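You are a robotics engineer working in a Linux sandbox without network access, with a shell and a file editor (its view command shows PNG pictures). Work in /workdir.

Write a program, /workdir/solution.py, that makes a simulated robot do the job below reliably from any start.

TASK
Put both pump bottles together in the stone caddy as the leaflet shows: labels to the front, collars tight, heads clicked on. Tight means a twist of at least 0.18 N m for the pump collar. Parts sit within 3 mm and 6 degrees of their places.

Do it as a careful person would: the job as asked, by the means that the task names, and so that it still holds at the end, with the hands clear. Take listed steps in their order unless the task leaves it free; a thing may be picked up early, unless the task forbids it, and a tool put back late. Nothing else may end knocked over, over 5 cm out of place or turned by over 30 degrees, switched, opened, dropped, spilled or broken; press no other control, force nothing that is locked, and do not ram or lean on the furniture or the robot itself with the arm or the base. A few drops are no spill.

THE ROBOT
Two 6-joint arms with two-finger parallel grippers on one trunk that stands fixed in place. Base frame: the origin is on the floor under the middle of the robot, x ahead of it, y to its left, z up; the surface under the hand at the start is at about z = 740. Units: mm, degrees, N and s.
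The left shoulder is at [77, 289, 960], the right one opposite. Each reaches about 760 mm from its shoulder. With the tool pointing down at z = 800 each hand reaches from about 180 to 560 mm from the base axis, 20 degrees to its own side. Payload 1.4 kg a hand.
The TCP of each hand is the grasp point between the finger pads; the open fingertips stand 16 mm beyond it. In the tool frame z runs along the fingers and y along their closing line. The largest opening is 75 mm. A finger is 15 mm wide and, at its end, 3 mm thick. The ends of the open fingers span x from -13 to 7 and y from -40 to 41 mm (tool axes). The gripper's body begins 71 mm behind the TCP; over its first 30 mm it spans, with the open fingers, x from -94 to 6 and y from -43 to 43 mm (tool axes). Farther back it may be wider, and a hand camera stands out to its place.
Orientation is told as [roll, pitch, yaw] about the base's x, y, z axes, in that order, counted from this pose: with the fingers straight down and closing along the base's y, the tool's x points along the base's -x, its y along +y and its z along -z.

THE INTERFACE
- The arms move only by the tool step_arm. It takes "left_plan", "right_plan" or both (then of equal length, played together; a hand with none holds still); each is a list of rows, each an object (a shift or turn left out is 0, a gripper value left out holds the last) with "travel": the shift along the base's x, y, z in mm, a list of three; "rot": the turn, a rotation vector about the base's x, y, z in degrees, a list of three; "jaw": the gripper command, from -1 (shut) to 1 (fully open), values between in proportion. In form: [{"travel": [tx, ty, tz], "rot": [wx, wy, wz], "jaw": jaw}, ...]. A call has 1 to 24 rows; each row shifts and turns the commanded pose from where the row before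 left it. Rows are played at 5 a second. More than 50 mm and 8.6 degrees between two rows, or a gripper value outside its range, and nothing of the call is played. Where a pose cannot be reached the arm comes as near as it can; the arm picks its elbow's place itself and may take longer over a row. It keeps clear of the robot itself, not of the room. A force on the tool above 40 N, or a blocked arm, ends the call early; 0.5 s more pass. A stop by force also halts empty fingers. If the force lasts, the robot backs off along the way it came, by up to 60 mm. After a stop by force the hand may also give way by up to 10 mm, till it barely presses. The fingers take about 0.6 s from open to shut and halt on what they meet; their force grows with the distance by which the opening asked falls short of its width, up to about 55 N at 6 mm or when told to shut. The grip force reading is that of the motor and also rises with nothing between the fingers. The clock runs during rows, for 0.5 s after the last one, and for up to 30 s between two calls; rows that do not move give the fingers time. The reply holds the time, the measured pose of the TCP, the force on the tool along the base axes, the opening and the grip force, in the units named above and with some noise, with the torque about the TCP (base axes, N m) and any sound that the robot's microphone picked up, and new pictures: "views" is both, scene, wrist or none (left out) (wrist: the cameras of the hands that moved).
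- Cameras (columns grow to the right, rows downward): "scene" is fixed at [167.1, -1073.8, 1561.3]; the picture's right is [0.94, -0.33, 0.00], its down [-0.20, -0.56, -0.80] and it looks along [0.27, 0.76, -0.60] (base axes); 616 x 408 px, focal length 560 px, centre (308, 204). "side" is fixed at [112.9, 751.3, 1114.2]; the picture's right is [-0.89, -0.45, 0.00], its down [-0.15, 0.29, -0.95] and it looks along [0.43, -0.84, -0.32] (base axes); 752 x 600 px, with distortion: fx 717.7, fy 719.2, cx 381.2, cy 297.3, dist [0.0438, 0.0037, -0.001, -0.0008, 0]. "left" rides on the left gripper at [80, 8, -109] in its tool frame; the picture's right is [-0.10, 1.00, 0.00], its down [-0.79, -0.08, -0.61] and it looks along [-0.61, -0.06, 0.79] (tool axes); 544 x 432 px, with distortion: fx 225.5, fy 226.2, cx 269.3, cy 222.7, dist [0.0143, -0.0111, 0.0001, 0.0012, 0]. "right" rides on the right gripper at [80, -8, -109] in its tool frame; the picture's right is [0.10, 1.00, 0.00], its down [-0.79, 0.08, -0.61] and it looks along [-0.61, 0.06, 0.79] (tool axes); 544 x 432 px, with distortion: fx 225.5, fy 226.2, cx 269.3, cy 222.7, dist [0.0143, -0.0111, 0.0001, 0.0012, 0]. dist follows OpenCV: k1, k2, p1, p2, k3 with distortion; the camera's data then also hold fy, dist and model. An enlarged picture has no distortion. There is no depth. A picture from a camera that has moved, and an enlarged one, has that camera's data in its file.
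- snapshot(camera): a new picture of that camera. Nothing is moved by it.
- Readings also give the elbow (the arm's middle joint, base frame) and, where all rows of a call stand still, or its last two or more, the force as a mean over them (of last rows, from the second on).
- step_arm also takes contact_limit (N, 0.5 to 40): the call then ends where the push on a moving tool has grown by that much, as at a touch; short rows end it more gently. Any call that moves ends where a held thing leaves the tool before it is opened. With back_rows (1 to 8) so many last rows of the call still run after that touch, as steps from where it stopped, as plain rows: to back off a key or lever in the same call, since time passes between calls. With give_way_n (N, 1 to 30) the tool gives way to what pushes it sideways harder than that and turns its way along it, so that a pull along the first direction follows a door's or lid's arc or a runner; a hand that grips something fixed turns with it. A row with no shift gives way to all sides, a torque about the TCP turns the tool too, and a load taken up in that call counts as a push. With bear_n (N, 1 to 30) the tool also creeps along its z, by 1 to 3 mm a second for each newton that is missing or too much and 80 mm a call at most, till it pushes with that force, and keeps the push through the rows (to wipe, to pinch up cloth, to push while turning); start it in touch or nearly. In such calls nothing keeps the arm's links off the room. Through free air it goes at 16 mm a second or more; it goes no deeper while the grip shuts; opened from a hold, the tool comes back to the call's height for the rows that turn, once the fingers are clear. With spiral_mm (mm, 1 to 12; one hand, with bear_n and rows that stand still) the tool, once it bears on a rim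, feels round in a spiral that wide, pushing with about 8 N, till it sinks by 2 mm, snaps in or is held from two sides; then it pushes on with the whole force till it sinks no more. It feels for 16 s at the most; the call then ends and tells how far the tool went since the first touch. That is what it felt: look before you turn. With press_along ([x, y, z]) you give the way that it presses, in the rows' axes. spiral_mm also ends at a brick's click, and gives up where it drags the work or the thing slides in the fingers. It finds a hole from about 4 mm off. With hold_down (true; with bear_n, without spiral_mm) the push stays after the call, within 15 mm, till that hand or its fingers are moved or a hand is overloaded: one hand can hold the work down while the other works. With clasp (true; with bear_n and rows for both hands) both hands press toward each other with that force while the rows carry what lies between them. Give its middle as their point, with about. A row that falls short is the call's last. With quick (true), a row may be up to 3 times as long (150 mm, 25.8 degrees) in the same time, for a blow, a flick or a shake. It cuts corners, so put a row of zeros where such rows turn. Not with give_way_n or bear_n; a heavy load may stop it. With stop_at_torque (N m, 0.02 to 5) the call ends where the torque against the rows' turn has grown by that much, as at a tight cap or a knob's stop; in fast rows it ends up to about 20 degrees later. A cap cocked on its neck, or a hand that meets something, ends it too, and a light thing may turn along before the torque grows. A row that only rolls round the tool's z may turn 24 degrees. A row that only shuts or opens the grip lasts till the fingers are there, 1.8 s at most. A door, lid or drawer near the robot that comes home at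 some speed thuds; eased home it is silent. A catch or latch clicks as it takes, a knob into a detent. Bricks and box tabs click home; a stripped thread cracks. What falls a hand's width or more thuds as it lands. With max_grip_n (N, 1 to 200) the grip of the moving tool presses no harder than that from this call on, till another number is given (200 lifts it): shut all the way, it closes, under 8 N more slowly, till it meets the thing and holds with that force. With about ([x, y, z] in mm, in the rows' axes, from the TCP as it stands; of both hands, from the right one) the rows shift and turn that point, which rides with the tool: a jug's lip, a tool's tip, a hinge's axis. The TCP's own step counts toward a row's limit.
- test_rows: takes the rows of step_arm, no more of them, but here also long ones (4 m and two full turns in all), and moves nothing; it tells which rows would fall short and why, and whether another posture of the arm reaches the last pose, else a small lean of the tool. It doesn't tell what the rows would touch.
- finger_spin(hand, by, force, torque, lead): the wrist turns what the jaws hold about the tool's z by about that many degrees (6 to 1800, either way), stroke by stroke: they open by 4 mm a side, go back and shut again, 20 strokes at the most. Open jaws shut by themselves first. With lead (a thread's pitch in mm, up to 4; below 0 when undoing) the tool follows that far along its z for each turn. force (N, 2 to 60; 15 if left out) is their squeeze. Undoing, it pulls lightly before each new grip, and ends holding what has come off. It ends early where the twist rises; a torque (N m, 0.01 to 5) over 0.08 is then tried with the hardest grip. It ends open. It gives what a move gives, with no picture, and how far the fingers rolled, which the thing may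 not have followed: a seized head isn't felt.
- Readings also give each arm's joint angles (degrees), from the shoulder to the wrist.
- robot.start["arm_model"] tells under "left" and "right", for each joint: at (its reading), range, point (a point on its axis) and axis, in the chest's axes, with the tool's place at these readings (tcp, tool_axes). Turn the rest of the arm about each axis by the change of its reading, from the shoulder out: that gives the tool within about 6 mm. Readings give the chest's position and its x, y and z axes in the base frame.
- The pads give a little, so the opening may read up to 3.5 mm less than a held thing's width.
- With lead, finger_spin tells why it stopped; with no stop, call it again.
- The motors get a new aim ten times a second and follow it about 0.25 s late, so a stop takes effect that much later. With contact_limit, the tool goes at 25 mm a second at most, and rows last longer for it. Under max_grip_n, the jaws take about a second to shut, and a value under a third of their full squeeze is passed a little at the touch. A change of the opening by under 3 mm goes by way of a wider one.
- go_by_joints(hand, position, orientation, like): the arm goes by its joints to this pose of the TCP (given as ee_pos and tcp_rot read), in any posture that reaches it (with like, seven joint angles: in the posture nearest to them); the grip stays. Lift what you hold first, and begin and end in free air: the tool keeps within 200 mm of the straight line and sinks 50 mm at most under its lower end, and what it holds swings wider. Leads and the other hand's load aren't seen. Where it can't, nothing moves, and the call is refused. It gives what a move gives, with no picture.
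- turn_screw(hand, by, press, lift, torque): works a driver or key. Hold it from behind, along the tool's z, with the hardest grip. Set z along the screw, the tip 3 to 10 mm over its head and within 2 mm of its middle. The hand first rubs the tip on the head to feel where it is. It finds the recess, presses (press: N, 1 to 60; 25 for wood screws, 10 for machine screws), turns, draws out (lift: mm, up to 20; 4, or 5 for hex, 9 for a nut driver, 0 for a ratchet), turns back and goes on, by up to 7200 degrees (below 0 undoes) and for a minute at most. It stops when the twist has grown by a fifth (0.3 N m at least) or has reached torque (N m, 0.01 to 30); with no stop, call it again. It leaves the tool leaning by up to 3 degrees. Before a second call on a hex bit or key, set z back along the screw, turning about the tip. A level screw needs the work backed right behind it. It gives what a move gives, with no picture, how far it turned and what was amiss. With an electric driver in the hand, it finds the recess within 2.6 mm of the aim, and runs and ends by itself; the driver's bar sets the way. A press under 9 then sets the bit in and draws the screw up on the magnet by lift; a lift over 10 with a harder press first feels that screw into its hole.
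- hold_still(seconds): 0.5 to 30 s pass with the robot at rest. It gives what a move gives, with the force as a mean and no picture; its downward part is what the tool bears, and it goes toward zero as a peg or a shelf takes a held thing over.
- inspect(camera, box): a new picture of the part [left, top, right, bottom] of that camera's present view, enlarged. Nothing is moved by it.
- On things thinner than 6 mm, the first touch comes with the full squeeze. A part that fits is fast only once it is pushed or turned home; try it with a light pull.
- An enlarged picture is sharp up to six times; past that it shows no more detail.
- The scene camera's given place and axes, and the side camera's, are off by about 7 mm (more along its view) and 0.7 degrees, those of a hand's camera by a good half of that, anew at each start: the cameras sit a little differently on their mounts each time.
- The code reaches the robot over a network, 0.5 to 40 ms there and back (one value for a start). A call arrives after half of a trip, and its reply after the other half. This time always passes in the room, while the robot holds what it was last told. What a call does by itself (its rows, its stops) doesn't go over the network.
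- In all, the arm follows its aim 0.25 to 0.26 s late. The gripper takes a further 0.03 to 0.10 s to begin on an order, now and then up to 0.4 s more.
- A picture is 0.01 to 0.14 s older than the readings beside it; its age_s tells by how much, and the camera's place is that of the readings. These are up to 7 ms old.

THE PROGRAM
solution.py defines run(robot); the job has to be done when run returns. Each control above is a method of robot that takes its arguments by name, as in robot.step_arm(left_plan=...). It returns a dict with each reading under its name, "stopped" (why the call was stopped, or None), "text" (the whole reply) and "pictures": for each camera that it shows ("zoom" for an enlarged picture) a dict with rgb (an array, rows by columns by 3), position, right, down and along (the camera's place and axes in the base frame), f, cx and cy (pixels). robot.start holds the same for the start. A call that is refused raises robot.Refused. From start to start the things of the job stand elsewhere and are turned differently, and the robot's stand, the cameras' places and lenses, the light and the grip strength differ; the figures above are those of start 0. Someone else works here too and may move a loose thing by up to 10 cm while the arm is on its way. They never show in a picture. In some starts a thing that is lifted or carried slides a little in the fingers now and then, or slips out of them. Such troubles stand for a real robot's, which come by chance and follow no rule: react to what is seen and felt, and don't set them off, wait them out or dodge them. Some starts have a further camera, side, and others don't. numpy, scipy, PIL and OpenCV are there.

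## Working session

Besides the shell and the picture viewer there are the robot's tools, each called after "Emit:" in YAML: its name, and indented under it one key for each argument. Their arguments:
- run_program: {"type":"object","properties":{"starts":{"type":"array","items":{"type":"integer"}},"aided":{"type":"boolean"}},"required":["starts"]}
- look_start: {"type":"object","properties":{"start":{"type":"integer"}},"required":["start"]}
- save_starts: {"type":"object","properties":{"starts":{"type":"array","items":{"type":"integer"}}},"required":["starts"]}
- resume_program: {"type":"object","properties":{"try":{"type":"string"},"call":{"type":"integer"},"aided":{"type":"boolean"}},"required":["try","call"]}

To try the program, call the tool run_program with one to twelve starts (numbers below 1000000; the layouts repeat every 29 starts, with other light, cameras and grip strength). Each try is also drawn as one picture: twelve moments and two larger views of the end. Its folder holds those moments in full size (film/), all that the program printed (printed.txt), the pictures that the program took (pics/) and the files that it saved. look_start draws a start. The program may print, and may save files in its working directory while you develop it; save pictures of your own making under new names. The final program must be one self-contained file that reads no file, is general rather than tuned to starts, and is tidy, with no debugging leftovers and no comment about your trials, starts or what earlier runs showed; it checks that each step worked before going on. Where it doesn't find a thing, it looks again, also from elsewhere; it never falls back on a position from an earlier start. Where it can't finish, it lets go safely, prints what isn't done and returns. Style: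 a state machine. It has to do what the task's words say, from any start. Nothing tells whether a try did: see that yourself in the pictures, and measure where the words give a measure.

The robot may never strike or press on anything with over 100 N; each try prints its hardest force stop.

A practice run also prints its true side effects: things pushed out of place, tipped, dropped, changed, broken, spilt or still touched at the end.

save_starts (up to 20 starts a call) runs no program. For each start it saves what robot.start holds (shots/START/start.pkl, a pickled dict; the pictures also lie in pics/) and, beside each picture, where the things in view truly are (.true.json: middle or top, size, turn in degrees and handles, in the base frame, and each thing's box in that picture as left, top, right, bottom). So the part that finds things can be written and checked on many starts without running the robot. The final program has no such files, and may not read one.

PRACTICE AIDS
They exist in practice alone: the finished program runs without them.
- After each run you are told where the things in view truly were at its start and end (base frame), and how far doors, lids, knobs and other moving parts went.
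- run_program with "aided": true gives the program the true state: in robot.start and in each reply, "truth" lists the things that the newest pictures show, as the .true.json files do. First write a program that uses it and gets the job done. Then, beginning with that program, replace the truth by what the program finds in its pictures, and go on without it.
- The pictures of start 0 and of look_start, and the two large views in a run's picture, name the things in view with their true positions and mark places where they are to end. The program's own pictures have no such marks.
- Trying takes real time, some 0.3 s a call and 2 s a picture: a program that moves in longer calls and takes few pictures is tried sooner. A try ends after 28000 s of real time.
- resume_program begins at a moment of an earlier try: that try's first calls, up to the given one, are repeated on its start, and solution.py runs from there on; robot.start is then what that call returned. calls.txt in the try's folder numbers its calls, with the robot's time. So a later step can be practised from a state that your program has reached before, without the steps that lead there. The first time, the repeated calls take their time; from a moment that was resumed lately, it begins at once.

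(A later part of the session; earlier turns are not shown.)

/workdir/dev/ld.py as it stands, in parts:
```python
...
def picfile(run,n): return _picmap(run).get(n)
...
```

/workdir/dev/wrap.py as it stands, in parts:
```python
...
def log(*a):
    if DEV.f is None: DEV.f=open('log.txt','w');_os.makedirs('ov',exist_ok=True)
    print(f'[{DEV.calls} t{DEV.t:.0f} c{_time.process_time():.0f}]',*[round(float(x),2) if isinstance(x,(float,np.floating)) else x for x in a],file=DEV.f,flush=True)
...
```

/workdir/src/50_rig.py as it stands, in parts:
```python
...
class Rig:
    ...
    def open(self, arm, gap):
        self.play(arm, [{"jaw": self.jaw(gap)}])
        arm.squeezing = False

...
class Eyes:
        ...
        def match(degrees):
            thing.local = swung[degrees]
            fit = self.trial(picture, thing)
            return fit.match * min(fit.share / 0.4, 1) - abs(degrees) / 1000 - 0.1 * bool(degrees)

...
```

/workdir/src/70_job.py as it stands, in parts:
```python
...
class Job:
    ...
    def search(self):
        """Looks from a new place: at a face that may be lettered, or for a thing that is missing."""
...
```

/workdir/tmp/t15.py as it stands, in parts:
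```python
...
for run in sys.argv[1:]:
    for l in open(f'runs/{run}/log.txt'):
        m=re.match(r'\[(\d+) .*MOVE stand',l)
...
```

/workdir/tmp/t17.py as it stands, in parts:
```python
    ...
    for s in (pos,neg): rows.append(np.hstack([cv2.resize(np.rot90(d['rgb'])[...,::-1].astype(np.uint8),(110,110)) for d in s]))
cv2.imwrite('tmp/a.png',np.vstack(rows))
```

Emit:
run_program:
  starts: [2193,2222,2251,2103,2161,2205,2210,2211,2214,2231,2232,2227]

```text
start 2193: the program ran to its end; ended at 864 s after 719 calls; force stops 0; side effects: none; picture: runs/043_start2193/film.png
truly, at the start (base frame, mm): stone caddy middle [600.0, -12.0, 756.0], turned -94.0 degrees; hand wash bottle middle [760.0, 59.0, 794.0], turned -57.0 degrees; pump barrel middle [544.0, -216.0, 752.0], turned 69.0 degrees; pump spring middle [471.0, -97.0, 753.0], turned 173.0 degrees; pump piston middle [710.0, -97.0, 764.0], turned -151.0 degrees; dish soap bottle middle [663.0, 255.0, 794.0], turned -114.0 degrees; pump barrel middle [554.0, -405.0, 752.0], turned 179.0 degrees; pump spring middle [757.0, -319.0, 753.0], turned 158.0 degrees; pump piston middle [416.0, -138.0, 764.0], turned -106.0 degrees; pump collar middle [436.0, -25.0, 755.0], turned -12.0 degrees; pump head middle [555.0, 262.0, 752.0], turned -110.0 degrees; pump collar middle [494.0, 179.0, 755.0], turned 24.0 degrees; pump head middle [445.0, 314.0, 752.0], turned -59.0 degrees; pump stand middle [672.0, -265.0, 778.0], turned -90.0 degrees
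truly, at the end (base frame, mm): stone caddy middle [600.0, -12.0, 756.0], turned -94.0 degrees; hand wash bottle middle [603.0, 40.0, 802.0], turned -94.0 degrees; pump barrel middle [597.0, -64.0, 815.0], turned 82.0 degrees; pump spring middle [596.0, -63.0, 843.0], turned 117.0 degrees; pump piston middle [597.0, -64.0, 880.0], turned 156.0 degrees; dish soap bottle middle [597.0, -64.0, 802.0], turned -94.0 degrees; pump barrel middle [603.0, 40.0, 815.0], turned 148.0 degrees; pump spring middle [603.0, 39.0, 843.0], turned -164.0 degrees; pump piston middle [603.0, 40.0, 880.0], turned -142.0 degrees; pump collar middle [603.0, 40.0, 858.0], turned -84.0 degrees; pump head middle [587.0, -63.0, 906.0], turned -94.0 degrees; pump collar middle [597.0, -64.0, 858.0], turned -42.0 degrees; pump head middle [593.0, 40.0, 906.0], turned -93.0 degrees
Both pump bottles are put together.

start 2222: the program ran to its end; ended at 449 s after 372 calls; force stops 0; side effects: none; picture: runs/043_start2222/film.png
truly, at the start (base frame, mm): stone caddy middle [600.0, -12.0, 756.0], turned -94.0 degrees; hand wash bottle middle [760.0, 59.0, 794.0], turned -57.0 degrees; pump barrel middle [544.0, -216.0, 752.0], turned 69.0 degrees; pump spring middle [471.0, -97.0, 753.0], turned 173.0 degrees; pump piston middle [710.0, -97.0, 764.0], turned -151.0 degrees; dish soap bottle middle [663.0, 255.0, 794.0], turned -114.0 degrees; pump barrel middle [554.0, -405.0, 752.0], turned 179.0 degrees; pump spring middle [757.0, -319.0, 753.0], turned 158.0 degrees; pump piston middle [416.0, -138.0, 764.0], turned -106.0 degrees; pump collar middle [436.0, -25.0, 755.0], turned -12.0 degrees; pump head middle [555.0, 262.0, 752.0], turned -110.0 degrees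; pump collar middle [494.0, 179.0, 755.0], turned 24.0 degrees; pump head middle [445.0, 314.0, 752.0], turned -59.0 degrees; pump stand middle [672.0, -265.0, 778.0], turned -90.0 degrees
truly, at the end (base frame, mm): stone caddy middle [600.0, -12.0, 756.0], turned -94.0 degrees; hand wash bottle middle [604.0, 40.0, 802.0], turned -94.0 degrees; pump barrel middle [544.0, -216.0, 752.0], turned 69.0 degrees; pump spring middle [471.0, -97.0, 753.0], turned 173.0 degrees; pump piston middle [710.0, -97.0, 764.0], turned -151.0 degrees; dish soap bottle middle [574.0, -149.0, 780.0], turned 86.0 degrees; pump barrel middle [556.0, -405.0, 751.0], turned 179.0 degrees; pump spring middle [451.0, 53.0, 753.0], turned 158.0 degrees; pump piston middle [416.0, -138.0, 764.0], turned -106.0 degrees; pump collar middle [436.0, -25.0, 755.0], turned -12.0 degrees; pump head middle [555.0, 262.0, 752.0], turned -110.0 degrees; pump collar middle [494.0, 179.0, 755.0], turned 24.0 degrees; pump head middle [445.0, 314.0, 752.0], turned -59.0 degrees
Setback in carry: the left arm was stopped: stopped in row 17 (left hand): the held thing left the tool; the commanded pose is now the measured one.
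Not done: the barrel is not in place on the amber side; the spring is not in place on the amber side; the piston is not in place on the amber side; the collar is not in place on the amber side; the head is not in place on the amber side; the bottle is not in place on the green side; the barrel is not in place on the green side; the spring is not in place on the green side; the piston is not in place on the green side; the collar is not in place on the green side; the head is not in place on the green side.

start 2251: the program ran to its end; ended at 870 s after 733 calls; force stops 0; side effects: none; picture: runs/043_start2251/film.png
truly, at the start (base frame, mm): stone caddy middle [600.0, -12.0, 756.0], turned -94.0 degrees; hand wash bottle middle [760.0, 59.0, 794.0], turned -57.0 degrees; pump barrel middle [544.0, -216.0, 752.0], turned 69.0 degrees; pump spring middle [471.0, -97.0, 753.0], turned 173.0 degrees; pump piston middle [710.0, -97.0, 764.0], turned -151.0 degrees; dish soap bottle middle [663.0, 255.0, 794.0], turned -114.0 degrees; pump barrel middle [554.0, -405.0, 752.0], turned 179.0 degrees; pump spring middle [757.0, -319.0, 753.0], turned 158.0 degrees; pump piston middle [416.0, -138.0, 764.0], turned -106.0 degrees; pump collar middle [436.0, -25.0, 755.0], turned -12.0 degrees; pump head middle [555.0, 262.0, 752.0], turned -110.0 degrees; pump collar middle [494.0, 179.0, 755.0], turned 24.0 degrees; pump head middle [445.0, 314.0, 752.0], turned -59.0 degrees; pump stand middle [672.0, -265.0, 778.0], turned -90.0 degrees
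truly, at the end (base frame, mm): stone caddy middle [600.0, -12.0, 756.0], turned -94.0 degrees; hand wash bottle middle [603.0, 40.0, 802.0], turned -94.0 degrees; pump piston middle [596.0, -64.0, 880.0], turned 159.0 degrees; dish soap bottle middle [596.0, -64.0, 802.0], turned -94.0 degrees; pump piston middle [603.0, 40.0, 880.0], turned -83.0 degrees; pump collar middle [603.0, 40.0, 858.0], turned -42.0 degrees; pump head middle [593.0, 41.0, 906.0], turned -94.0 degrees; pump collar middle [596.0, -64.0, 858.0], turned -37.0 degrees; pump head middle [586.0, -63.0, 906.0], turned -95.0 degrees
Setback in approach: the head is not where it was.
Both pump bottles are put together.

start 2103: the program ran to its end; ended at 861 s after 697 calls; force stops 0; side effects: none; picture: runs/043_start2103/film.png
truly, at the start (base frame, mm): stone caddy middle [574.0, -157.0, 756.0], turned -80.0 degrees; hand wash bottle middle [789.0, -66.0, 794.0], turned -81.0 degrees; pump barrel middle [770.0, -445.0, 752.0], turned 43.0 degrees; pump spring middle [411.0, -112.0, 753.0], turned -101.0 degrees; pump piston middle [764.0, -292.0, 764.0], turned 1.0 degrees; dish soap bottle middle [590.0, 62.0, 794.0], turned -86.0 degrees; pump barrel middle [481.0, -380.0, 752.0], turned 129.0 degrees; pump spring middle [461.0, -301.0, 753.0], turned -154.0 degrees; pump piston middle [450.0, -534.0, 764.0], turned -153.0 degrees; pump collar middle [455.0, -35.0, 755.0], turned -15.0 degrees; pump head middle [498.0, 114.0, 752.0], turned -106.0 degrees; pump collar middle [498.0, 38.0, 755.0], turned -66.0 degrees; pump head middle [506.0, 203.0, 752.0], turned -105.0 degrees
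truly, at the end (base frame, mm): stone caddy middle [573.0, -157.0, 756.0], turned -81.0 degrees; hand wash bottle middle [565.0, -106.0, 802.0], turned -82.0 degrees; pump barrel middle [581.0, -209.0, 815.0], turned 50.0 degrees; pump spring middle [582.0, -208.0, 843.0], turned 161.0 degrees; pump piston middle [565.0, -106.0, 880.0], turned -31.0 degrees; dish soap bottle middle [581.0, -208.0, 802.0], turned -82.0 degrees; pump barrel middle [565.0, -106.0, 815.0], turned 70.0 degrees; pump spring middle [566.0, -106.0, 843.0], turned -112.0 degrees; pump piston middle [581.0, -208.0, 880.0], turned -146.0 degrees; pump collar middle [581.0, -208.0, 858.0], turned -26.0 degrees; pump head middle [571.0, -210.0, 906.0], turned -81.0 degrees; pump collar middle [565.0, -106.0, 858.0], turned -106.0 degrees; pump head middle [554.0, -107.0, 906.0], turned -82.0 degrees
Both pump bottles are put together.

start 2161: the program ran to its end; ended at 825 s after 665 calls; force stops 0; side effects: none; picture: runs/043_start2161/film.png
truly, at the start (base frame, mm): stone caddy middle [574.0, -157.0, 756.0], turned -80.0 degrees; hand wash bottle middle [789.0, -66.0, 794.0], turned -81.0 degrees; pump barrel middle [770.0, -445.0, 752.0], turned 43.0 degrees; pump spring middle [411.0, -112.0, 753.0], turned -101.0 degrees; pump piston middle [764.0, -292.0, 764.0], turned 1.0 degrees; dish soap bottle middle [590.0, 62.0, 794.0], turned -86.0 degrees; pump barrel middle [481.0, -380.0, 752.0], turned 129.0 degrees; pump spring middle [461.0, -301.0, 753.0], turned -154.0 degrees; pump piston middle [450.0, -534.0, 764.0], turned -153.0 degrees; pump collar middle [455.0, -35.0, 755.0], turned -15.0 degrees; pump head middle [498.0, 114.0, 752.0],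 turned -106.0 degrees; pump collar middle [498.0, 38.0, 755.0], turned -66.0 degrees; pump head middle [506.0, 203.0, 752.0], turned -105.0 degrees; pump stand middle [672.0, -415.0, 778.0], turned -90.0 degrees
truly, at the end (base frame, mm): stone caddy middle [574.0, -157.0, 756.0], turned -80.0 degrees; hand wash bottle middle [565.0, -106.0, 802.0], turned -81.0 degrees; pump barrel middle [583.0, -208.0, 815.0], turned 33.0 degrees; pump spring middle [584.0, -208.0, 843.0], turned -163.0 degrees; pump piston middle [565.0, -106.0, 880.0], turned -35.0 degrees; dish soap bottle middle [583.0, -208.0, 802.0], turned -80.0 degrees; pump barrel middle [565.0, -106.0, 815.0], turned 60.0 degrees; pump spring middle [564.0, -105.0, 843.0], turned -52.0 degrees; pump piston middle [583.0, -208.0, 880.0], turned -62.0 degrees; pump collar middle [583.0, -208.0, 858.0], turned -27.0 degrees; pump head middle [572.0, -210.0, 906.0], turned -80.0 degrees; pump collar middle [565.0, -106.0, 858.0], turned -95.0 degrees; pump head middle [554.0, -108.0, 906.0], turned -80.0 degrees
Both pump bottles are put together.

start 2205: the program ran to its end; ended at 797 s after 662 calls; force stops 0; side effects: none; picture: runs/043_start2205/film.png
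truly, at the start (base frame, mm): stone caddy middle [570.0, -203.0, 756.0], turned -25.0 degrees; hand wash bottle middle [532.0, 21.0, 794.0], turned -113.0 degrees; pump barrel middle [714.0, -546.0, 752.0], turned 27.0 degrees; pump spring middle [499.0, -538.0, 753.0], turned 172.0 degrees; pump piston middle [401.0, -444.0, 764.0], turned -16.0 degrees; dish soap bottle middle [558.0, 150.0, 794.0], turned -90.0 degrees; pump barrel middle [394.0, -223.0, 752.0], turned -24.0 degrees; pump spring middle [397.0, -572.0, 753.0], turned -63.0 degrees; pump piston middle [567.0, -642.0, 764.0], turned 4.0 degrees; pump collar middle [416.0, -25.0, 755.0], turned -73.0 degrees; pump head middle [453.0, 141.0, 752.0], turned -102.0 degrees; pump collar middle [454.0, 72.0, 755.0], turned -74.0 degrees; pump head middle [562.0, 219.0, 752.0], turned -74.0 degrees; pump stand middle [622.0, -415.0, 778.0], turned -90.0 degrees
truly, at the end (base frame, mm): stone caddy middle [570.0, -203.0, 756.0], turned -25.0 degrees; hand wash bottle middle [523.0, -181.0, 802.0], turned -26.0 degrees; pump barrel middle [523.0, -180.0, 815.0], turned 41.0 degrees; pump spring middle [524.0, -180.0, 843.0], turned 145.0 degrees; pump piston middle [618.0, -225.0, 880.0], turned -57.0 degrees; dish soap bottle middle [618.0, -224.0, 802.0], turned -25.0 degrees; pump barrel middle [618.0, -225.0, 815.0], turned 49.0 degrees; pump spring middle [618.0, -225.0, 843.0], turned 3.0 degrees; pump piston middle [523.0, -180.0, 880.0], turned -10.0 degrees; pump collar middle [618.0, -224.0, 858.0], turned -179.0 degrees; pump head middle [519.0, -190.0, 905.0], turned -25.0 degrees; pump collar middle [523.0, -181.0, 858.0], turned 180.0 degrees; pump head middle [614.0, -234.0, 906.0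], turned -25.0 degrees; pump stand middle [615.0, -414.0, 778.0], turned -89.0 degrees
Both pump bottles are put together.

start 2210: the program ran to its end; ended at 792 s after 641 calls; force stops 0; side effects: none; picture: runs/043_start2210/film.png
truly, at the start (base frame, mm): stone caddy middle [490.0, -134.0, 756.0], turned -170.0 degrees; hand wash bottle middle [502.0, 54.0, 794.0], turned 103.0 degrees; pump barrel middle [791.0, -299.0, 752.0], turned 52.0 degrees; pump spring middle [519.0, -447.0, 753.0], turned -13.0 degrees; pump piston middle [414.0, -443.0, 764.0], turned -76.0 degrees; dish soap bottle middle [733.0, 151.0, 794.0], turned -107.0 degrees; pump barrel middle [417.0, -517.0, 751.0], turned 29.0 degrees; pump spring middle [404.0, 8.0, 753.0], turned 42.0 degrees; pump piston middle [655.0, -102.0, 764.0], turned 11.0 degrees; pump collar middle [431.0, 62.0, 755.0], turned 14.0 degrees; pump head middle [590.0, 248.0, 752.0], turned -66.0 degrees; pump collar middle [522.0, 160.0, 755.0], turned -95.0 degrees; pump head middle [385.0, 243.0, 752.0], turned -106.0 degrees; pump stand middle [622.0, -315.0, 778.0], turned -90.0 degrees
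truly, at the end (base frame, mm): stone caddy middle [490.0, -134.0, 756.0], turned -170.0 degrees; hand wash bottle middle [541.0, -125.0, 802.0], turned -171.0 degrees; pump piston middle [542.0, -125.0, 880.0], turned 35.0 degrees; dish soap bottle middle [439.0, -143.0, 802.0], turned -172.0 degrees; pump barrel middle [439.0, -142.0, 815.0], turned 66.0 degrees; pump piston middle [439.0, -143.0, 880.0], turned -91.0 degrees; pump collar middle [541.0, -125.0, 858.0], turned 18.0 degrees; pump head middle [540.0, -115.0, 906.0], turned -171.0 degrees; pump collar middle [439.0, -143.0, 858.0], turned -137.0 degrees; pump head middle [437.0, -132.0, 906.0], turned -171.0 degrees; pump stand middle [615.0, -317.0, 778.0], turned -90.0 degrees
Setback in approach: the collar is not where it was.
Both pump bottles are put together.

start 2211: the program ran to its end; ended at 895 s after 713 calls; force stops 0; side effects: none; picture: runs/043_start2211/film.png
truly, at the start (base frame, mm): stone caddy middle [509.0, -169.0, 756.0], turned 80.0 degrees; hand wash bottle middle [533.0, 81.0, 794.0], turned -89.0 degrees; pump barrel middle [711.0, -344.0, 752.0], turned -10.0 degrees; pump spring middle [354.0, -362.0, 753.0], turned -109.0 degrees; pump piston middle [512.0, -520.0, 764.0], turned -93.0 degrees; dish soap bottle middle [606.0, 48.0, 794.0], turned -103.0 degrees; pump barrel middle [576.0, -526.0, 752.0], turned -9.0 degrees; pump spring middle [479.0, -329.0, 753.0], turned 130.0 degrees; pump piston middle [723.0, -219.0, 764.0], turned -164.0 degrees; pump collar middle [472.0, -8.0, 755.0], turned -40.0 degrees; pump head middle [367.0, 167.0, 752.0], turned 11.0 degrees; pump collar middle [405.0, 32.0, 755.0], turned -89.0 degrees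; pump head middle [536.0, 176.0, 752.0], turned -116.0 degrees; pump stand middle [622.0, -365.0, 778.0], turned -90.0 degrees
truly, at the end (base frame, mm): stone caddy middle [509.0, -169.0, 756.0], turned 80.0 degrees; hand wash bottle middle [499.0, -221.0, 802.0], turned 78.0 degrees; pump barrel middle [517.0, -118.0, 815.0], turned 67.0 degrees; pump spring middle [517.0, -117.0, 843.0], turned -49.0 degrees; pump piston middle [518.0, -118.0, 880.0], turned -5.0 degrees; dish soap bottle middle [518.0, -118.0, 802.0], turned 79.0 degrees; pump barrel middle [499.0, -221.0, 815.0], turned 49.0 degrees; pump spring middle [499.0, -221.0, 843.0], turned -165.0 degrees; pump piston middle [499.0, -221.0, 880.0], turned 86.0 degrees; pump collar middle [499.0, -221.0, 858.0], turned -95.0 degrees; pump head middle [528.0, -120.0, 906.0], turned 79.0 degrees; pump collar middle [518.0, -118.0, 858.0], turned -61.0 degrees; pump head middle [510.0, -223.0, 906.0], turned 79.0 degrees; pump stand middle [616.0, -366.0, 778.0], turned -90.0 degrees
Both pump bottles are put together.

start 2214: the program ran to its end; ended at 862 s after 700 calls; force stops 0; side effects: none; picture: runs/043_start2214/film.png
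truly, at the start (base frame, mm): stone caddy middle [575.0, 15.0, 756.0], turned -134.0 degrees; hand wash bottle middle [565.0, 234.0, 794.0], turned -48.0 degrees; pump barrel middle [455.0, -316.0, 752.0], turned 52.0 degrees; pump spring middle [704.0, -122.0, 753.0], turned -64.0 degrees; pump piston middle [401.0, -193.0, 764.0], turned -54.0 degrees; dish soap bottle middle [676.0, 286.0, 794.0], turned 69.0 degrees; pump barrel middle [472.0, -191.0, 752.0], turned 24.0 degrees; pump spring middle [357.0, -348.0, 753.0], turned -28.0 degrees; pump piston middle [414.0, -90.0, 764.0], turned 71.0 degrees; pump collar middle [406.0, 48.0, 755.0], turned 27.0 degrees; pump head middle [453.0, 324.0, 752.0], turned -7.0 degrees; pump collar middle [424.0, 157.0, 755.0], turned -61.0 degrees; pump head middle [588.0, 328.0, 752.0], turned 133.0 degrees
truly, at the end (base frame, mm): stone caddy middle [575.0, 15.0, 756.0], turned -134.0 degrees; hand wash bottle middle [611.0, 52.0, 802.0], turned -134.0 degrees; pump barrel middle [539.0, -23.0, 815.0], turned 68.0 degrees; pump spring middle [611.0, 53.0, 843.0], turned -127.0 degrees; pump piston middle [540.0, -23.0, 880.0], turned -68.0 degrees; dish soap bottle middle [539.0, -23.0, 802.0], turned -135.0 degrees; pump barrel middle [611.0, 52.0, 815.0], turned 109.0 degrees; pump spring middle [539.0, -23.0, 843.0], turned -39.0 degrees; pump piston middle [611.0, 52.0, 880.0], turned 67.0 degrees; pump collar middle [539.0, -23.0, 858.0], turned 16.0 degrees; pump head middle [603.0, 59.0, 906.0], turned -135.0 degrees; pump collar middle [611.0, 52.0, 858.0], turned -148.0 degrees; pump head middle [532.0, -16.0, 906.0], turned -134.0 degrees
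Both pump bottles are put together.

start 2231: the program ran to its end; ended at 848 s after 670 calls; force stops 0; side effects: none; picture: runs/043_start2231/film.png
truly, at the start (base frame, mm): stone caddy middle [468.0, -22.0, 756.0], turned 90.0 degrees; hand wash bottle middle [591.0, 236.0, 794.0], turned -80.0 degrees; pump barrel middle [674.0, -185.0, 752.0], turned 134.0 degrees; pump spring middle [459.0, -156.0, 753.0], turned -171.0 degrees; pump piston middle [572.0, 19.0, 764.0], turned 31.0 degrees; dish soap bottle middle [701.0, 224.0, 794.0], turned -90.0 degrees; pump barrel middle [509.0, -451.0, 752.0], turned -118.0 degrees; pump spring middle [326.0, -303.0, 753.0], turned 80.0 degrees; pump piston middle [653.0, -311.0, 764.0], turned 162.0 degrees; pump collar middle [477.0, 189.0, 755.0], turned -112.0 degrees; pump head middle [390.0, 295.0, 752.0], turned -80.0 degrees; pump collar middle [361.0, 151.0, 755.0], turned -75.0 degrees; pump head middle [421.0, 424.0, 752.0], turned 3.0 degrees; pump stand middle [572.0, -215.0, 778.0], turned -90.0 degrees
truly, at the end (base frame, mm): stone caddy middle [468.0, -22.0, 756.0], turned 90.0 degrees; hand wash bottle middle [468.0, -73.0, 802.0], turned 89.0 degrees; pump barrel middle [468.0, -73.0, 815.0], turned 80.0 degrees; pump spring middle [470.0, -73.0, 843.0], turned 167.0 degrees; pump piston middle [469.0, -73.0, 880.0], turned 39.0 degrees; dish soap bottle middle [467.0, 30.0, 802.0], turned 90.0 degrees; pump barrel middle [467.0, 30.0, 815.0], turned 62.0 degrees; pump spring middle [467.0, 31.0, 843.0], turned 149.0 degrees; pump piston middle [467.0, 30.0, 880.0], turned -132.0 degrees; pump collar middle [467.0, 30.0, 858.0], turned -163.0 degrees; pump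 head middle [479.0, -73.0, 906.0], turned 90.0 degrees; pump collar middle [468.0, -73.0, 858.0], turned -167.0 degrees; pump head middle [477.0, 30.0, 907.0], turned 90.0 degrees; pump stand middle [572.0, -215.0, 778.0], turned -89.0 degrees
Both pump bottles are put together.

start 2232: the program ran to its end; ended at 757 s after 618 calls; force stops 0; side effects: none; picture: runs/043_start2232/film.png
truly, at the start (base frame, mm): stone caddy middle [510.0, -114.0, 756.0], turned -76.0 degrees; hand wash bottle middle [594.0, 79.0, 794.0], turned -79.0 degrees; pump barrel middle [331.0, -572.0, 752.0], turned 2.0 degrees; pump spring middle [347.0, -86.0, 753.0], turned -77.0 degrees; pump piston middle [616.0, -215.0, 764.0], turned 11.0 degrees; dish soap bottle middle [529.0, 167.0, 794.0], turned -108.0 degrees; pump barrel middle [346.0, -222.0, 752.0], turned 156.0 degrees; pump spring middle [399.0, -381.0, 753.0], turned -9.0 degrees; pump piston middle [762.0, -388.0, 764.0], turned -152.0 degrees; pump collar middle [319.0, -8.0, 755.0], turned -88.0 degrees; pump head middle [426.0, 143.0, 752.0], turned -118.0 degrees; pump collar middle [328.0, 94.0, 755.0], turned 61.0 degrees; pump head middle [401.0, 268.0, 752.0], turned -63.0 degrees; pump stand middle [572.0, -365.0, 778.0], turned -90.0 degrees
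truly, at the end (base frame, mm): stone caddy middle [510.0, -114.0, 756.0], turned -76.0 degrees; hand wash bottle middle [498.0, -64.0, 802.0], turned -77.0 degrees; pump barrel middle [498.0, -64.0, 815.0], turned 55.0 degrees; pump spring middle [499.0, -65.0, 843.0], turned -126.0 degrees; pump piston middle [498.0, -64.0, 880.0], turned -41.0 degrees; dish soap bottle middle [523.0, -165.0, 802.0], turned -77.0 degrees; pump barrel middle [523.0, -165.0, 815.0], turned 50.0 degrees; pump spring middle [523.0, -166.0, 843.0], turned 117.0 degrees; pump piston middle [523.0, -165.0, 880.0], turned -147.0 degrees; pump collar middle [523.0, -165.0, 858.0], turned -85.0 degrees; pump head middle [512.0, -168.0, 906.0], turned -76.0 degrees; pump collar middle [498.0, -64.0, 858.0], turned 87.0 degrees; pump head middle [488.0, -67.0, 906.0], turned -74.0 degrees; pump stand middle [572.0, -364.0, 778.0], turned -90.0 degrees
Both pump bottles are put together.

start 2227: the program ran to its end; ended at 753 s after 617 calls; force stops 0; side effects: none; picture: runs/043_start2227/film.png
truly, at the start (base frame, mm): stone caddy middle [542.0, 5.0, 756.0], turned -81.0 degrees; hand wash bottle middle [631.0, 173.0, 794.0], turned -62.0 degrees; pump barrel middle [355.0, -136.0, 753.0], turned -99.0 degrees; pump spring middle [405.0, 119.0, 753.0], turned -109.0 degrees; pump piston middle [474.0, -417.0, 764.0], turned -36.0 degrees; dish soap bottle middle [734.0, 226.0, 794.0], turned -65.0 degrees; pump barrel middle [409.0, -24.0, 752.0], turned -60.0 degrees; pump spring middle [436.0, 73.0, 753.0], turned -49.0 degrees; pump piston middle [476.0, -238.0, 764.0], turned -27.0 degrees; pump collar middle [516.0, 199.0, 755.0], turned -47.0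 degrees; pump head middle [585.0, 305.0, 752.0], turned -70.0 degrees; pump collar middle [412.0, 216.0, 755.0], turned -72.0 degrees; pump head middle [451.0, 395.0, 752.0], turned 89.0 degrees; pump stand middle [622.0, -215.0, 778.0], turned -90.0 degrees
truly, at the end (base frame, mm): stone caddy middle [542.0, 5.0, 756.0], turned -81.0 degrees; hand wash bottle middle [535.0, 56.0, 802.0], turned -82.0 degrees; pump barrel middle [535.0, 56.0, 815.0], turned -13.0 degrees; pump spring middle [534.0, 55.0, 843.0], turned -178.0 degrees; pump piston middle [551.0, -47.0, 880.0], turned -15.0 degrees; dish soap bottle middle [550.0, -47.0, 802.0], turned -82.0 degrees; pump barrel middle [550.0, -47.0, 815.0], turned 31.0 degrees; pump spring middle [552.0, -46.0, 843.0], turned -59.0 degrees; pump piston middle [535.0, 56.0, 880.0], turned -29.0 degrees; pump collar middle [535.0, 56.0, 858.0], turned -100.0 degrees; pump head middle [540.0, -49.0, 906.0], turned -82.0 degrees; pump collar middle [550.0, -47.0, 858.0], turned -134.0 degrees; pump head middle [524.0, 54.0, 906.0], turned -81.0 degrees
Setback in grasp: the barrel has slipped from the fingers.
Both pump bottles are put together.
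```

View /workdir/runs/043_start2222/film.png

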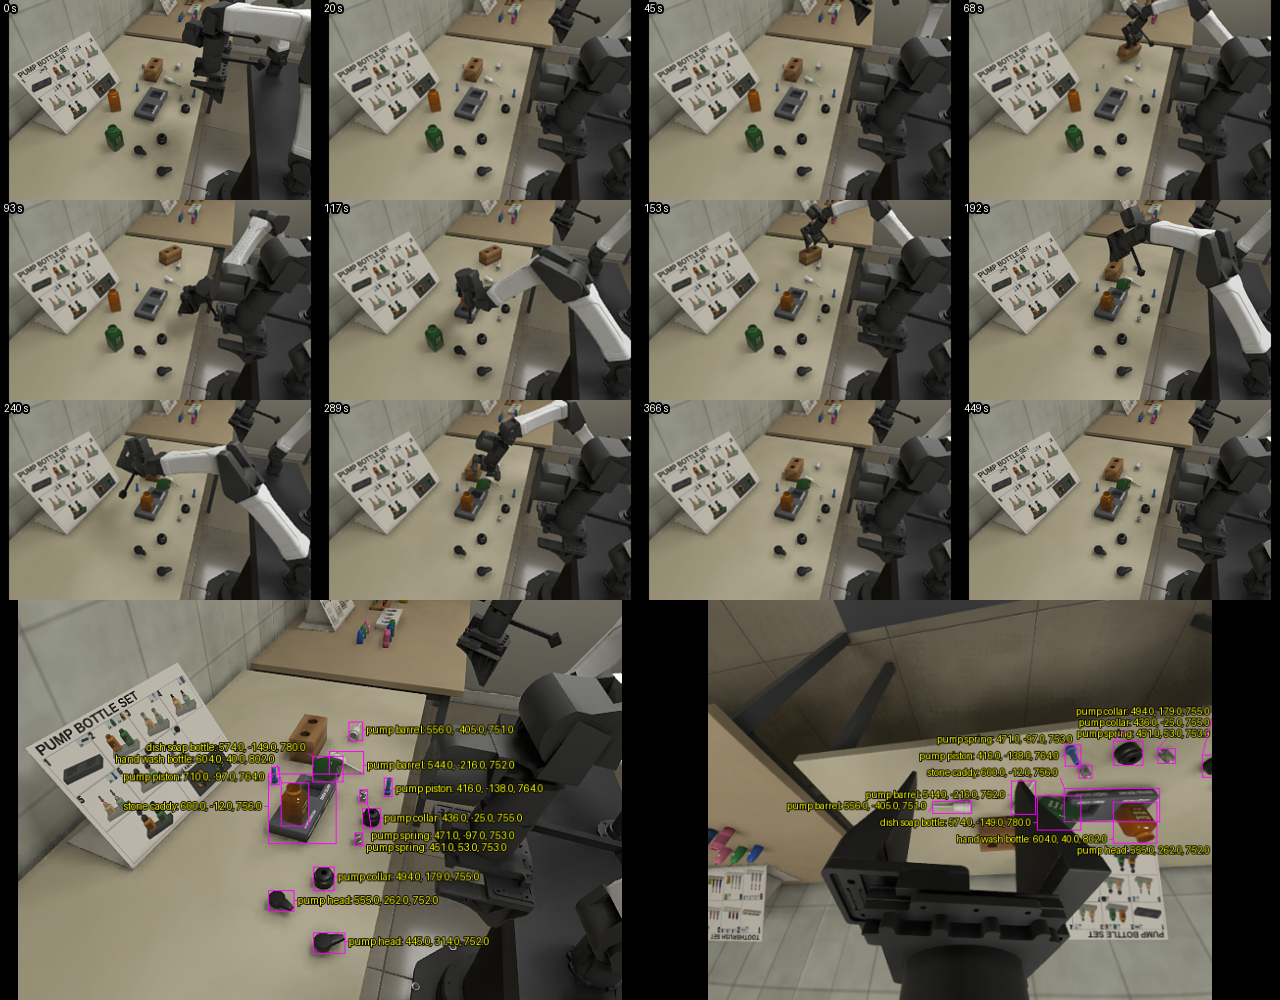

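```bash
cd /workdir && mkdir -p old/v10 && cp src/*.py old/v10/ && grep -n "MOVE\|SETBACK\|== \|KNOWN" runs/043_start2222/log.txt | cut -c1-170 | sed -n 20,110p
```

```text
187:[98 t93 c44] == set_down
197:[105 t99 c45] == choose
198:[105 t99 c46] MOVE amber amber left hold 0 cost 1.57 final True lean 78.0 from [765.  54. 794.] to [607.  35.] pick [-16.  75.  50. -24.   8.   1.]
199:[105 t99 c46] == approach
209:[112 t112 c47] == grasp
214:[115 t115 c47] == carry
218:[117 t117 c47] == insert
260:[138 t144 c48] == confirm
278:[143 t144 c48] == choose
279:[143 t144 c49] MOVE stand green right hold 0 cost 4.57 final False lean 36.0 from [ 624. -464.  778.] to [ 675. -272.] pick [-13.  59.  58.  31.  10.  11.]
280:[143 t144 c49] == approach
294:[153 t157 c49] == grasp
300:[157 t161 c49] == carry
304:[159 t164 c49] == set_down
315:[167 t171 c49] == choose
316:[167 t171 c50] MOVE green green left hold 0 cost 0.48 final True lean 54.0 from [666. 251. 794.] to [599. -68.] pick [ 2. 48. 80.  2. 28. 21.]
317:[167 t171 c50] == approach
327:[174 t181 c50] == grasp
332:[177 t183 c50] == carry
334:[178 t187 c50] SETBACK carry the left arm was stopped: stopped in row 17 (left hand): the held thing left the tool; the commanded pose is now the measured one
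335:[178 t187 c50] == recover
350:[193 t191 c51] KNOWN {'green': 1} lea[1013   27]t3 cad[602 -17]t3 sta[ 672 -272]t3 bar[ 546 -222]t3 col[495 175]t3 bar[ 556 -411]t3 col[438 -30]t3 hea[447 310]t3 hea[
351:[193 t191 c51] == search
357:[199 t200 c52] KNOWN {'green': 1} lea[1013   27]t3 cad[602 -17]t3 sta[ 672 -272]t3 bar[ 546 -222]t3 col[495 175]t3 bar[ 556 -411]t3 col[438 -30]t3 hea[447 310]t3 hea[
358:[199 t200 c52] == search
363:[204 t208 c53] KNOWN {'green': 1} lea[1013   27]t3 cad[602 -17]t3 sta[ 672 -272]t3 bar[ 546 -222]t3 col[495 175]t3 bar[ 556 -411]t3 col[438 -30]t3 hea[447 310]t3 hea[
364:[204 t208 c53] == search
368:[208 t216 c53] KNOWN {'green': 1} lea[1013   27]t3 cad[602 -17]t3 sta[ 672 -272]t3 bar[ 546 -222]t3 col[495 175]t3 bar[ 556 -411]t3 col[438 -30]t3 hea[447 310]t3 hea[
369:[208 t216 c53] == search
370:[208 t216 c53] KNOWN {'green': 1} lea[1013   27]t3 cad[602 -17]t3 sta[ 672 -272]t3 bar[ 546 -222]t3 col[495 175]t3 bar[ 556 -411]t3 col[438 -30]t3 hea[447 310]t3 hea[
371:[208 t216 c53] == peer
410:[213 t222 c55] == search
416:[219 t232 c55] KNOWN {'green': 1} lea[1013   27]t3 cad[602 -17]t3 sta[ 672 -272]t3 bar[ 546 -222]t3 col[495 175]t3 bar[ 556 -411]t3 col[438 -30]t3 hea[447 310]t3 hea[
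417:[219 t232 c55] == search
423:[225 t240 c56] KNOWN {'green': 1} lea[1013   27]t3 cad[602 -17]t3 sta[ 672 -272]t3 bar[ 546 -222]t3 col[495 175]t3 bar[ 556 -411]t3 col[438 -30]t3 hea[447 310]t3 hea[
424:[225 t240 c56] == search
428:[229 t244 c56] KNOWN {'green': 1} lea[1013   27]t3 cad[602 -17]t3 sta[ 672 -272]t3 bar[ 546 -222]t3 col[495 175]t3 bar[ 556 -411]t3 col[438 -30]t3 hea[447 310]t3 hea[
429:[229 t244 c56] == search
435:[235 t250 c57] KNOWN {'green': 1} lea[1013   27]t3 cad[602 -17]t3 sta[ 672 -272]t3 bar[ 546 -222]t3 col[495 175]t3 bar[ 556 -411]t3 col[438 -30]t3 hea[447 310]t3 hea[
436:[235 t250 c57] == search
437:[235 t250 c57] KNOWN {'green': 1} lea[1013   27]t3 cad[602 -17]t3 sta[ 672 -272]t3 bar[ 546 -222]t3 col[495 175]t3 bar[ 556 -411]t3 col[438 -30]t3 hea[447 310]t3 hea[
438:[235 t250 c57] == peer
477:[240 t258 c59] == search
481:[244 t266 c59] KNOWN {'green': 1} lea[1013   27]t3 cad[602 -17]t3 sta[ 672 -272]t3 bar[ 546 -223]t3 col[495 174]t3 bar[ 556 -411]t3 col[437 -30]t3 hea[446 310]t3 hea[
482:[244 t266 c59] == choose
483:[244 t266 c60] == search
486:[247 t274 c60] KNOWN {'green': 1} lea[1013   27]t3 cad[602 -17]t3 sta[ 672 -272]t3 bar[ 546 -223]t3 col[495 174]t3 bar[ 556 -411]t3 col[437 -30]t3 hea[446 310]t3 hea[
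487:[247 t274 c60] == choose
488:[247 t274 c60] == search
492:[251 t281 c61] KNOWN {'green': 1} lea[1013   27]t3 cad[602 -17]t3 sta[ 672 -272]t3 bar[ 546 -223]t3 col[495 174]t3 bar[ 556 -411]t3 col[437 -30]t3 hea[446 310]t3 hea[
493:[251 t281 c61] == choose
494:[251 t281 c61] == search
501:[258 t285 c62] KNOWN {'green': 1} lea[1013   27]t3 cad[602 -17]t3 sta[ 672 -272]t3 bar[ 546 -223]t3 col[495 174]t3 bar[ 556 -411]t3 col[437 -30]t3 hea[446 310]t3 hea[
502:[258 t285 c62] == choose
503:[258 t285 c63] == search
504:[258 t285 c63] KNOWN {'green': 1} lea[1013   27]t3 cad[602 -17]t3 sta[ 672 -272]t3 bar[ 546 -223]t3 col[495 174]t3 bar[ 556 -411]t3 col[437 -30]t3 hea[446 310]t3 hea[
505:[258 t285 c63] == peer
543:[262 t289 c65] == choose
544:[262 t289 c66] == search
549:[267 t299 c66] KNOWN {'green': 1} lea[1013   27]t3 cad[602 -17]t3 sta[ 672 -272]t3 bar[ 545 -222]t3 col[495 175]t3 bar[ 555 -411]t3 col[437 -30]t3 hea[447 310]t3 hea[
550:[267 t299 c66] == choose
551:[267 t299 c67] == search
555:[271 t307 c68] KNOWN {'green': 1} lea[1013   27]t3 cad[602 -17]t3 sta[ 672 -272]t3 bar[ 545 -222]t3 col[495 175]t3 bar[ 555 -411]t3 col[437 -30]t3 hea[447 310]t3 hea[
556:[271 t307 c68] == choose
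557:[271 t307 c68] == search
561:[275 t315 c69] KNOWN {'green': 1} lea[1013   27]t3 cad[602 -17]t3 sta[ 672 -272]t3 bar[ 545 -222]t3 col[495 175]t3 bar[ 555 -411]t3 col[437 -30]t3 hea[447 310]t3 hea[
562:[275 t315 c69] == choose
563:[275 t315 c69] == search
569:[281 t324 c70] KNOWN {'green': 1} lea[1013   27]t3 cad[602 -17]t3 sta[ 672 -272]t3 bar[ 545 -222]t3 col[495 175]t3 bar[ 555 -411]t3 col[437 -30]t3 hea[447 310]t3 hea[
570:[281 t324 c70] == choose
571:[281 t324 c71] == search
572:[281 t324 c71] KNOWN {'green': 1} lea[1013   27]t3 cad[602 -17]t3 sta[ 672 -272]t3 bar[ 545 -222]t3 col[495 175]t3 bar[ 555 -411]t3 col[437 -30]t3 hea[447 310]t3 hea[
573:[281 t324 c71] == peer
611:[285 t331 c72] == choose
612:[285 t331 c73] == search
618:[291 t340 c74] KNOWN {'green': 1} lea[1013   27]t3 cad[602 -17]t3 sta[ 672 -272]t3 bar[ 546 -222]t3 col[495 175]t3 bar[ 556 -411]t3 col[438 -29]t3 hea[447 310]t3 hea[
619:[291 t340 c74] == choose
620:[291 t340 c74] == search
626:[296 t345 c75] KNOWN {'green': 1} lea[1013   27]t3 cad[602 -17]t3 sta[ 672 -272]t3 bar[ 546 -222]t3 col[495 175]t3 bar[ 556 -411]t3 col[438 -29]t3 hea[447 310]t3 hea[
627:[296 t345 c75] == choose
628:[296 t345 c76] == search
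636:[303 t352 c76] KNOWN {'green': 1} lea[1013   27]t3 cad[602 -17]t3 sta[ 672 -272]t3 bar[ 546 -222]t3 col[495 175]t3 bar[ 556 -411]t3 col[438 -29]t3 hea[447 310]t3 hea[
637:[303 t352 c76] == choose
638:[303 t352 c77] == search
643:[307 t356 c78] KNOWN {'green': 1} lea[1013   27]t3 cad[602 -17]t3 sta[ 672 -272]t3 bar[ 546 -222]t3 col[495 175]t3 bar[ 556 -411]t3 col[438 -29]t3 hea[447 310]t3 hea[
644:[307 t356 c78] == choose
645:[307 t356 c78] == search
646:[307 t356 c78] KNOWN {'green': 1} lea[1013   27]t3 cad[602 -17]t3 sta[ 672 -272]t3 bar[ 546 -222]t3 col[495 175]t3 bar[ 556 -411]t3 col[438 -29]t3 hea[447 310]t3 hea[
647:[307 t356 c78] == peer
685:[311 t360 c80] == choose
686:[311 t360 c81] == search
```

```bash
cd /workdir && export OMP_NUM_THREADS=1 OPENBLAS_NUM_THREADS=1 && grep -n "blob.*green" runs/043_start2222/log.txt | cut -c1-170 | head -14; sed -n 327,334p runs/043_start2222/log.txt | cut -c1-260; cat > tmp/s.py <<'E'
from dev.ld import *
import re
run='043_start2222'
ns=[int(re.match(r'\[(\d+)',l).group(1)) for l in open(f'runs/{run}/log.txt') if ' blob ' in l and ' green [' in l]
ns=[n for n in ns if n>178][:12]
ims=[]
for n in ns:
    im=cv2.resize(cv2.imread(picfile(run,n)+'.png'),(400,310));cv2.putText(im,str(n),(3,20),0,.7,(0,255,255),2);ims.append(im)
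while len(ims)%4: ims.append(0*ims[0])
cv2.imwrite('tmp/a.png',np.vstack([np.hstack(ims[k:k+4]) for k in range(0,len(ims),4)]))
E
python -m tmp.s
```

```text
13:[8 t4 c8]   blob scene green [686. 221.] 1383 [('green', 5529, 0)]
121:[60 t45 c32]   blob right green [705. 299.] 796 [('green', 7522, 0)]
345:[187 t191 c51]   blob side green [ 579. -168.] 720 []
347:[190 t191 c51]   blob scene green [ 594. -186.] 350 []
348:[192 t191 c51]   blob left green [ 654. -181.] 162 []
349:[193 t191 c51]   blob left green [ 621. -228.] 96 []
354:[197 t200 c52]   blob right green [ 565. -159.] 12955 [('green', 3980, 90)]
362:[204 t208 c53]   blob left green [ 595. -177.] 2060 [('green', 3036, 90)]
414:[218 t232 c55]   blob right green [ 582. -169.] 7081 [('green', 5301, 90)]
422:[225 t240 c56]   blob left green [ 521. -266.] 734 []
433:[234 t250 c57]   blob right green [ 586. -162.] 4372 [('green', 4087, 90)]
497:[255 t285 c62]   blob right green [ 606. -165.] 3584 [('green', 5842, 90)]
560:[275 t315 c69]   blob left green [ 541. -463.] 45 []
567:[280 t324 c70]   blob right green [ 598. -147.] 3183 [('green', 3043, 90)]
[174 t181 c50] == grasp
[175 t182 c50]     left 1 rows [0 0 0] {'max_grip_n': 55} -> [658.6 251.2 854.5] F [1.4 0.8 0.9] T [-0.04, 0.09, 0.01] gap 31.4 55.4  left joints allow a turn about the tool's z of: [90.0, -140.0]
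[176 t183 c50]     left 4 rows [ 1.8 -0.1 41.3]  -> [658.3 250.7 890.8] F [ 5.8  0.2 -1.9] T [-0.04, 0.03, 0.0] gap 32.4 0.2  left joints allow a turn about the tool's z of: [100.0, -140.0]
[177 t183 c50]   fit 96 left green m0.93 s0.83 x7 step [ 1.2  2.6 -4.1 -0.2 -0.6 -0.3] scale 2.7
[177 t183 c50]        green at [666.3 248.7 826.8] tilt 0.7 yaw -113.3
[177 t183 c50] == carry
[178 t187 c50]     left 17 rows [ -73.4 -323.    20.4]  -> [592.6 -51.7 951.6] F [ 6.4 -6.1  1.6] T [0.01, 0.03, 0.02] gap 0.0 42.5 STOP stopped in row 17 (left hand): the held thing left the tool; the commanded pose is now the measured one left joints allow a
[178 t187 c50] SETBACK carry the left arm was stopped: stopped in row 17 (left hand): the held thing left the tool; the commanded pose is now the measured one
```

View /workdir/tmp/a.png

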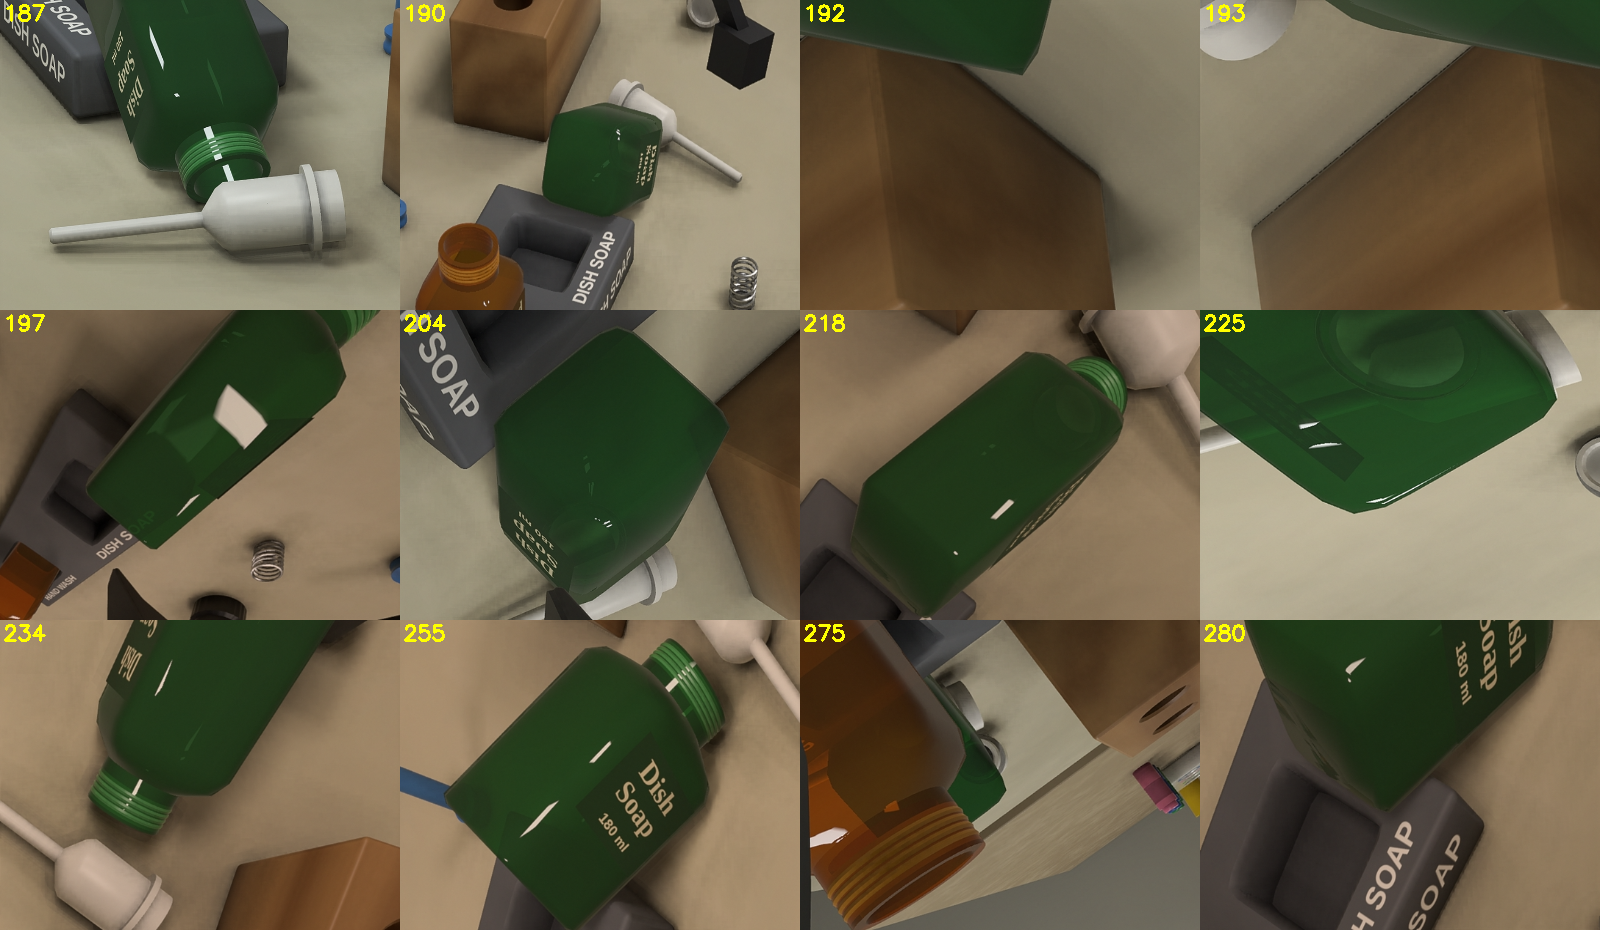

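```bash
cd /workdir && for r in 029 030 031 034 037 038 039 040 041 043; do for f in runs/${r}_start*/printed.txt; do n=$(grep -c "left the tool\|slipped" $f); if [ $n -gt 0 ]; then echo $f $n $(grep "left the tool\|slipped" $f | cut -c1-75 | tr '\n' '|') $(tail -1 $f | cut -c1-30); fi; done; done; ls -d runs/0{29,30,31,34,37,38,39,40,41,43}_start* | wc -l; cat > tmp/s.py <<'E'
import glob,re
for f in sorted(glob.glob('runs/0[234]*_start*/log.txt')):
    held=False;st='';kind=''
    for l in open(f):
        if '== ' in l: st=l.split('== ')[1].strip()
        if ' MOVE ' in l: kind=l.split('MOVE ')[1].split()[0]
        m=re.search(r' rows (\[.*?\]) (.*?)->.* gap ([\d.]+) ([\d.]+)',l)
        if m:
            if 'max_grip_n' in m.group(2): held=st=='grasp';F=float(m.group(4));continue
            if m.group(1)=='[0 0 0]': held=False
            if held and float(m.group(4))<0.5*F and float(m.group(3))>3: print(f.split('/')[1],l.split(']')[0],st,kind,m.group(3),m.group(4),F)
E
python -m tmp.s | head -50
```

```text
runs/034_start105/printed.txt 1 Setback in carry: the right arm was stopped: stopped in row 11 (right hand)| Both pump bottles are put toge
runs/034_start73/printed.txt 1 Setback in carry: the right arm was stopped: stopped in row 1 (right hand):| Both pump bottles are put toge
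runs/039_start140/printed.txt 1 Setback in carry: the right arm was stopped: stopped in row 24 (right hand)| Both pump bottles are put toge
runs/039_start144/printed.txt 1 Setback in carry: the right arm was stopped: stopped in row 10 (right hand)| Both pump bottles are put toge
runs/039_start145/printed.txt 1 Setback in carry: the right arm was stopped: stopped in row 9 (right hand):| Both pump bottles are put toge
runs/041_start2019/printed.txt 1 Setback in carry: the left arm was stopped: stopped in row 1 (left hand): t| Not done: the stand is not bac
runs/041_start2020/printed.txt 1 Setback in carry: the right arm was stopped: stopped in row 19 (right hand)| Both pump bottles are put toge
runs/043_start2222/printed.txt 1 Setback in carry: the left arm was stopped: stopped in row 17 (left hand): | Not done: the barrel is not in
runs/043_start2227/printed.txt 1 Setback in grasp: the barrel has slipped from the fingers.| Both pump bottles are put toge
118
032_start1000 [73 t52 c27 carry amber 43.6 0.1 53.1
032_start1000 [234 t246 c57 carry spring 27.9 0.1 10.2
032_start1001 [115 t96 c34 carry green 43.4 0.1 54.8
032_start1002 [163 t149 c46 carry amber 43.7 0.0 49.7
032_start1003 [104 t80 c31 carry green 43.3 0.0 49.8
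032_start1003 [527 t676 c100 carry head 44.7 0.0 49.7
032_start1004 [294 t253 c60 carry barrel 42.9 0.1 54.9
032_start1004 [912 t981 c147 carry head 44.4 0.0 54.7
032_start1005 [147 t134 c38 carry barrel 43.1 0.2 53.2
032_start1005 [365 t388 c89 carry collar 52.7 0.0 31.8
032_start1006 [224 t234 c56 carry spring 28.4 0.1 11.2
032_start1006 [313 t342 c89 carry piston 22.3 0.1 30.9
032_start1007 [73 t57 c31 carry green 43.6 0.1 57.9
032_start1008 [246 t276 c76 carry piston 21.8 0.0 28.0
032_start1008 [374 t398 c96 carry collar 53.5 0.1 25.6
032_start1008 [621 t773 c125 carry head 44.4 0.1 57.0
032_start1009 [140 t123 c39 carry barrel 43.1 0.0 55.0
032_start1009 [264 t279 c79 carry spring 28.5 0.1 13.9
035_start1002 [197 t184 c49 carry amber 43.6 0.1 50.0
035_start1002 [760 t792 c165 carry collar 52.8 0.1 30.9
035_start1004 [277 t247 c54 carry barrel 43.2 0.1 55.3
035_start1005 [196 t184 c48 carry barrel 43.2 0.1 53.0
035_start1005 [446 t474 c98 carry collar 53.1 0.0 31.5
035_start1010 [294 t295 c58 carry spring 28.3 0.1 12.2
035_start1011 [487 t526 c107 carry piston 21.9 0.0 26.5
035_start1012 [361 t376 c86 carry collar 53.1 0.1 26.2
037_start119 [343 t369 c93 grasp collar 41.7 0.5 25.8
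040_start151 [590 t758 c125 grasp head 33.3 0.3 53.0
043_start2222 [176 t183 c50 grasp green 32.4 0.2 55.4
```

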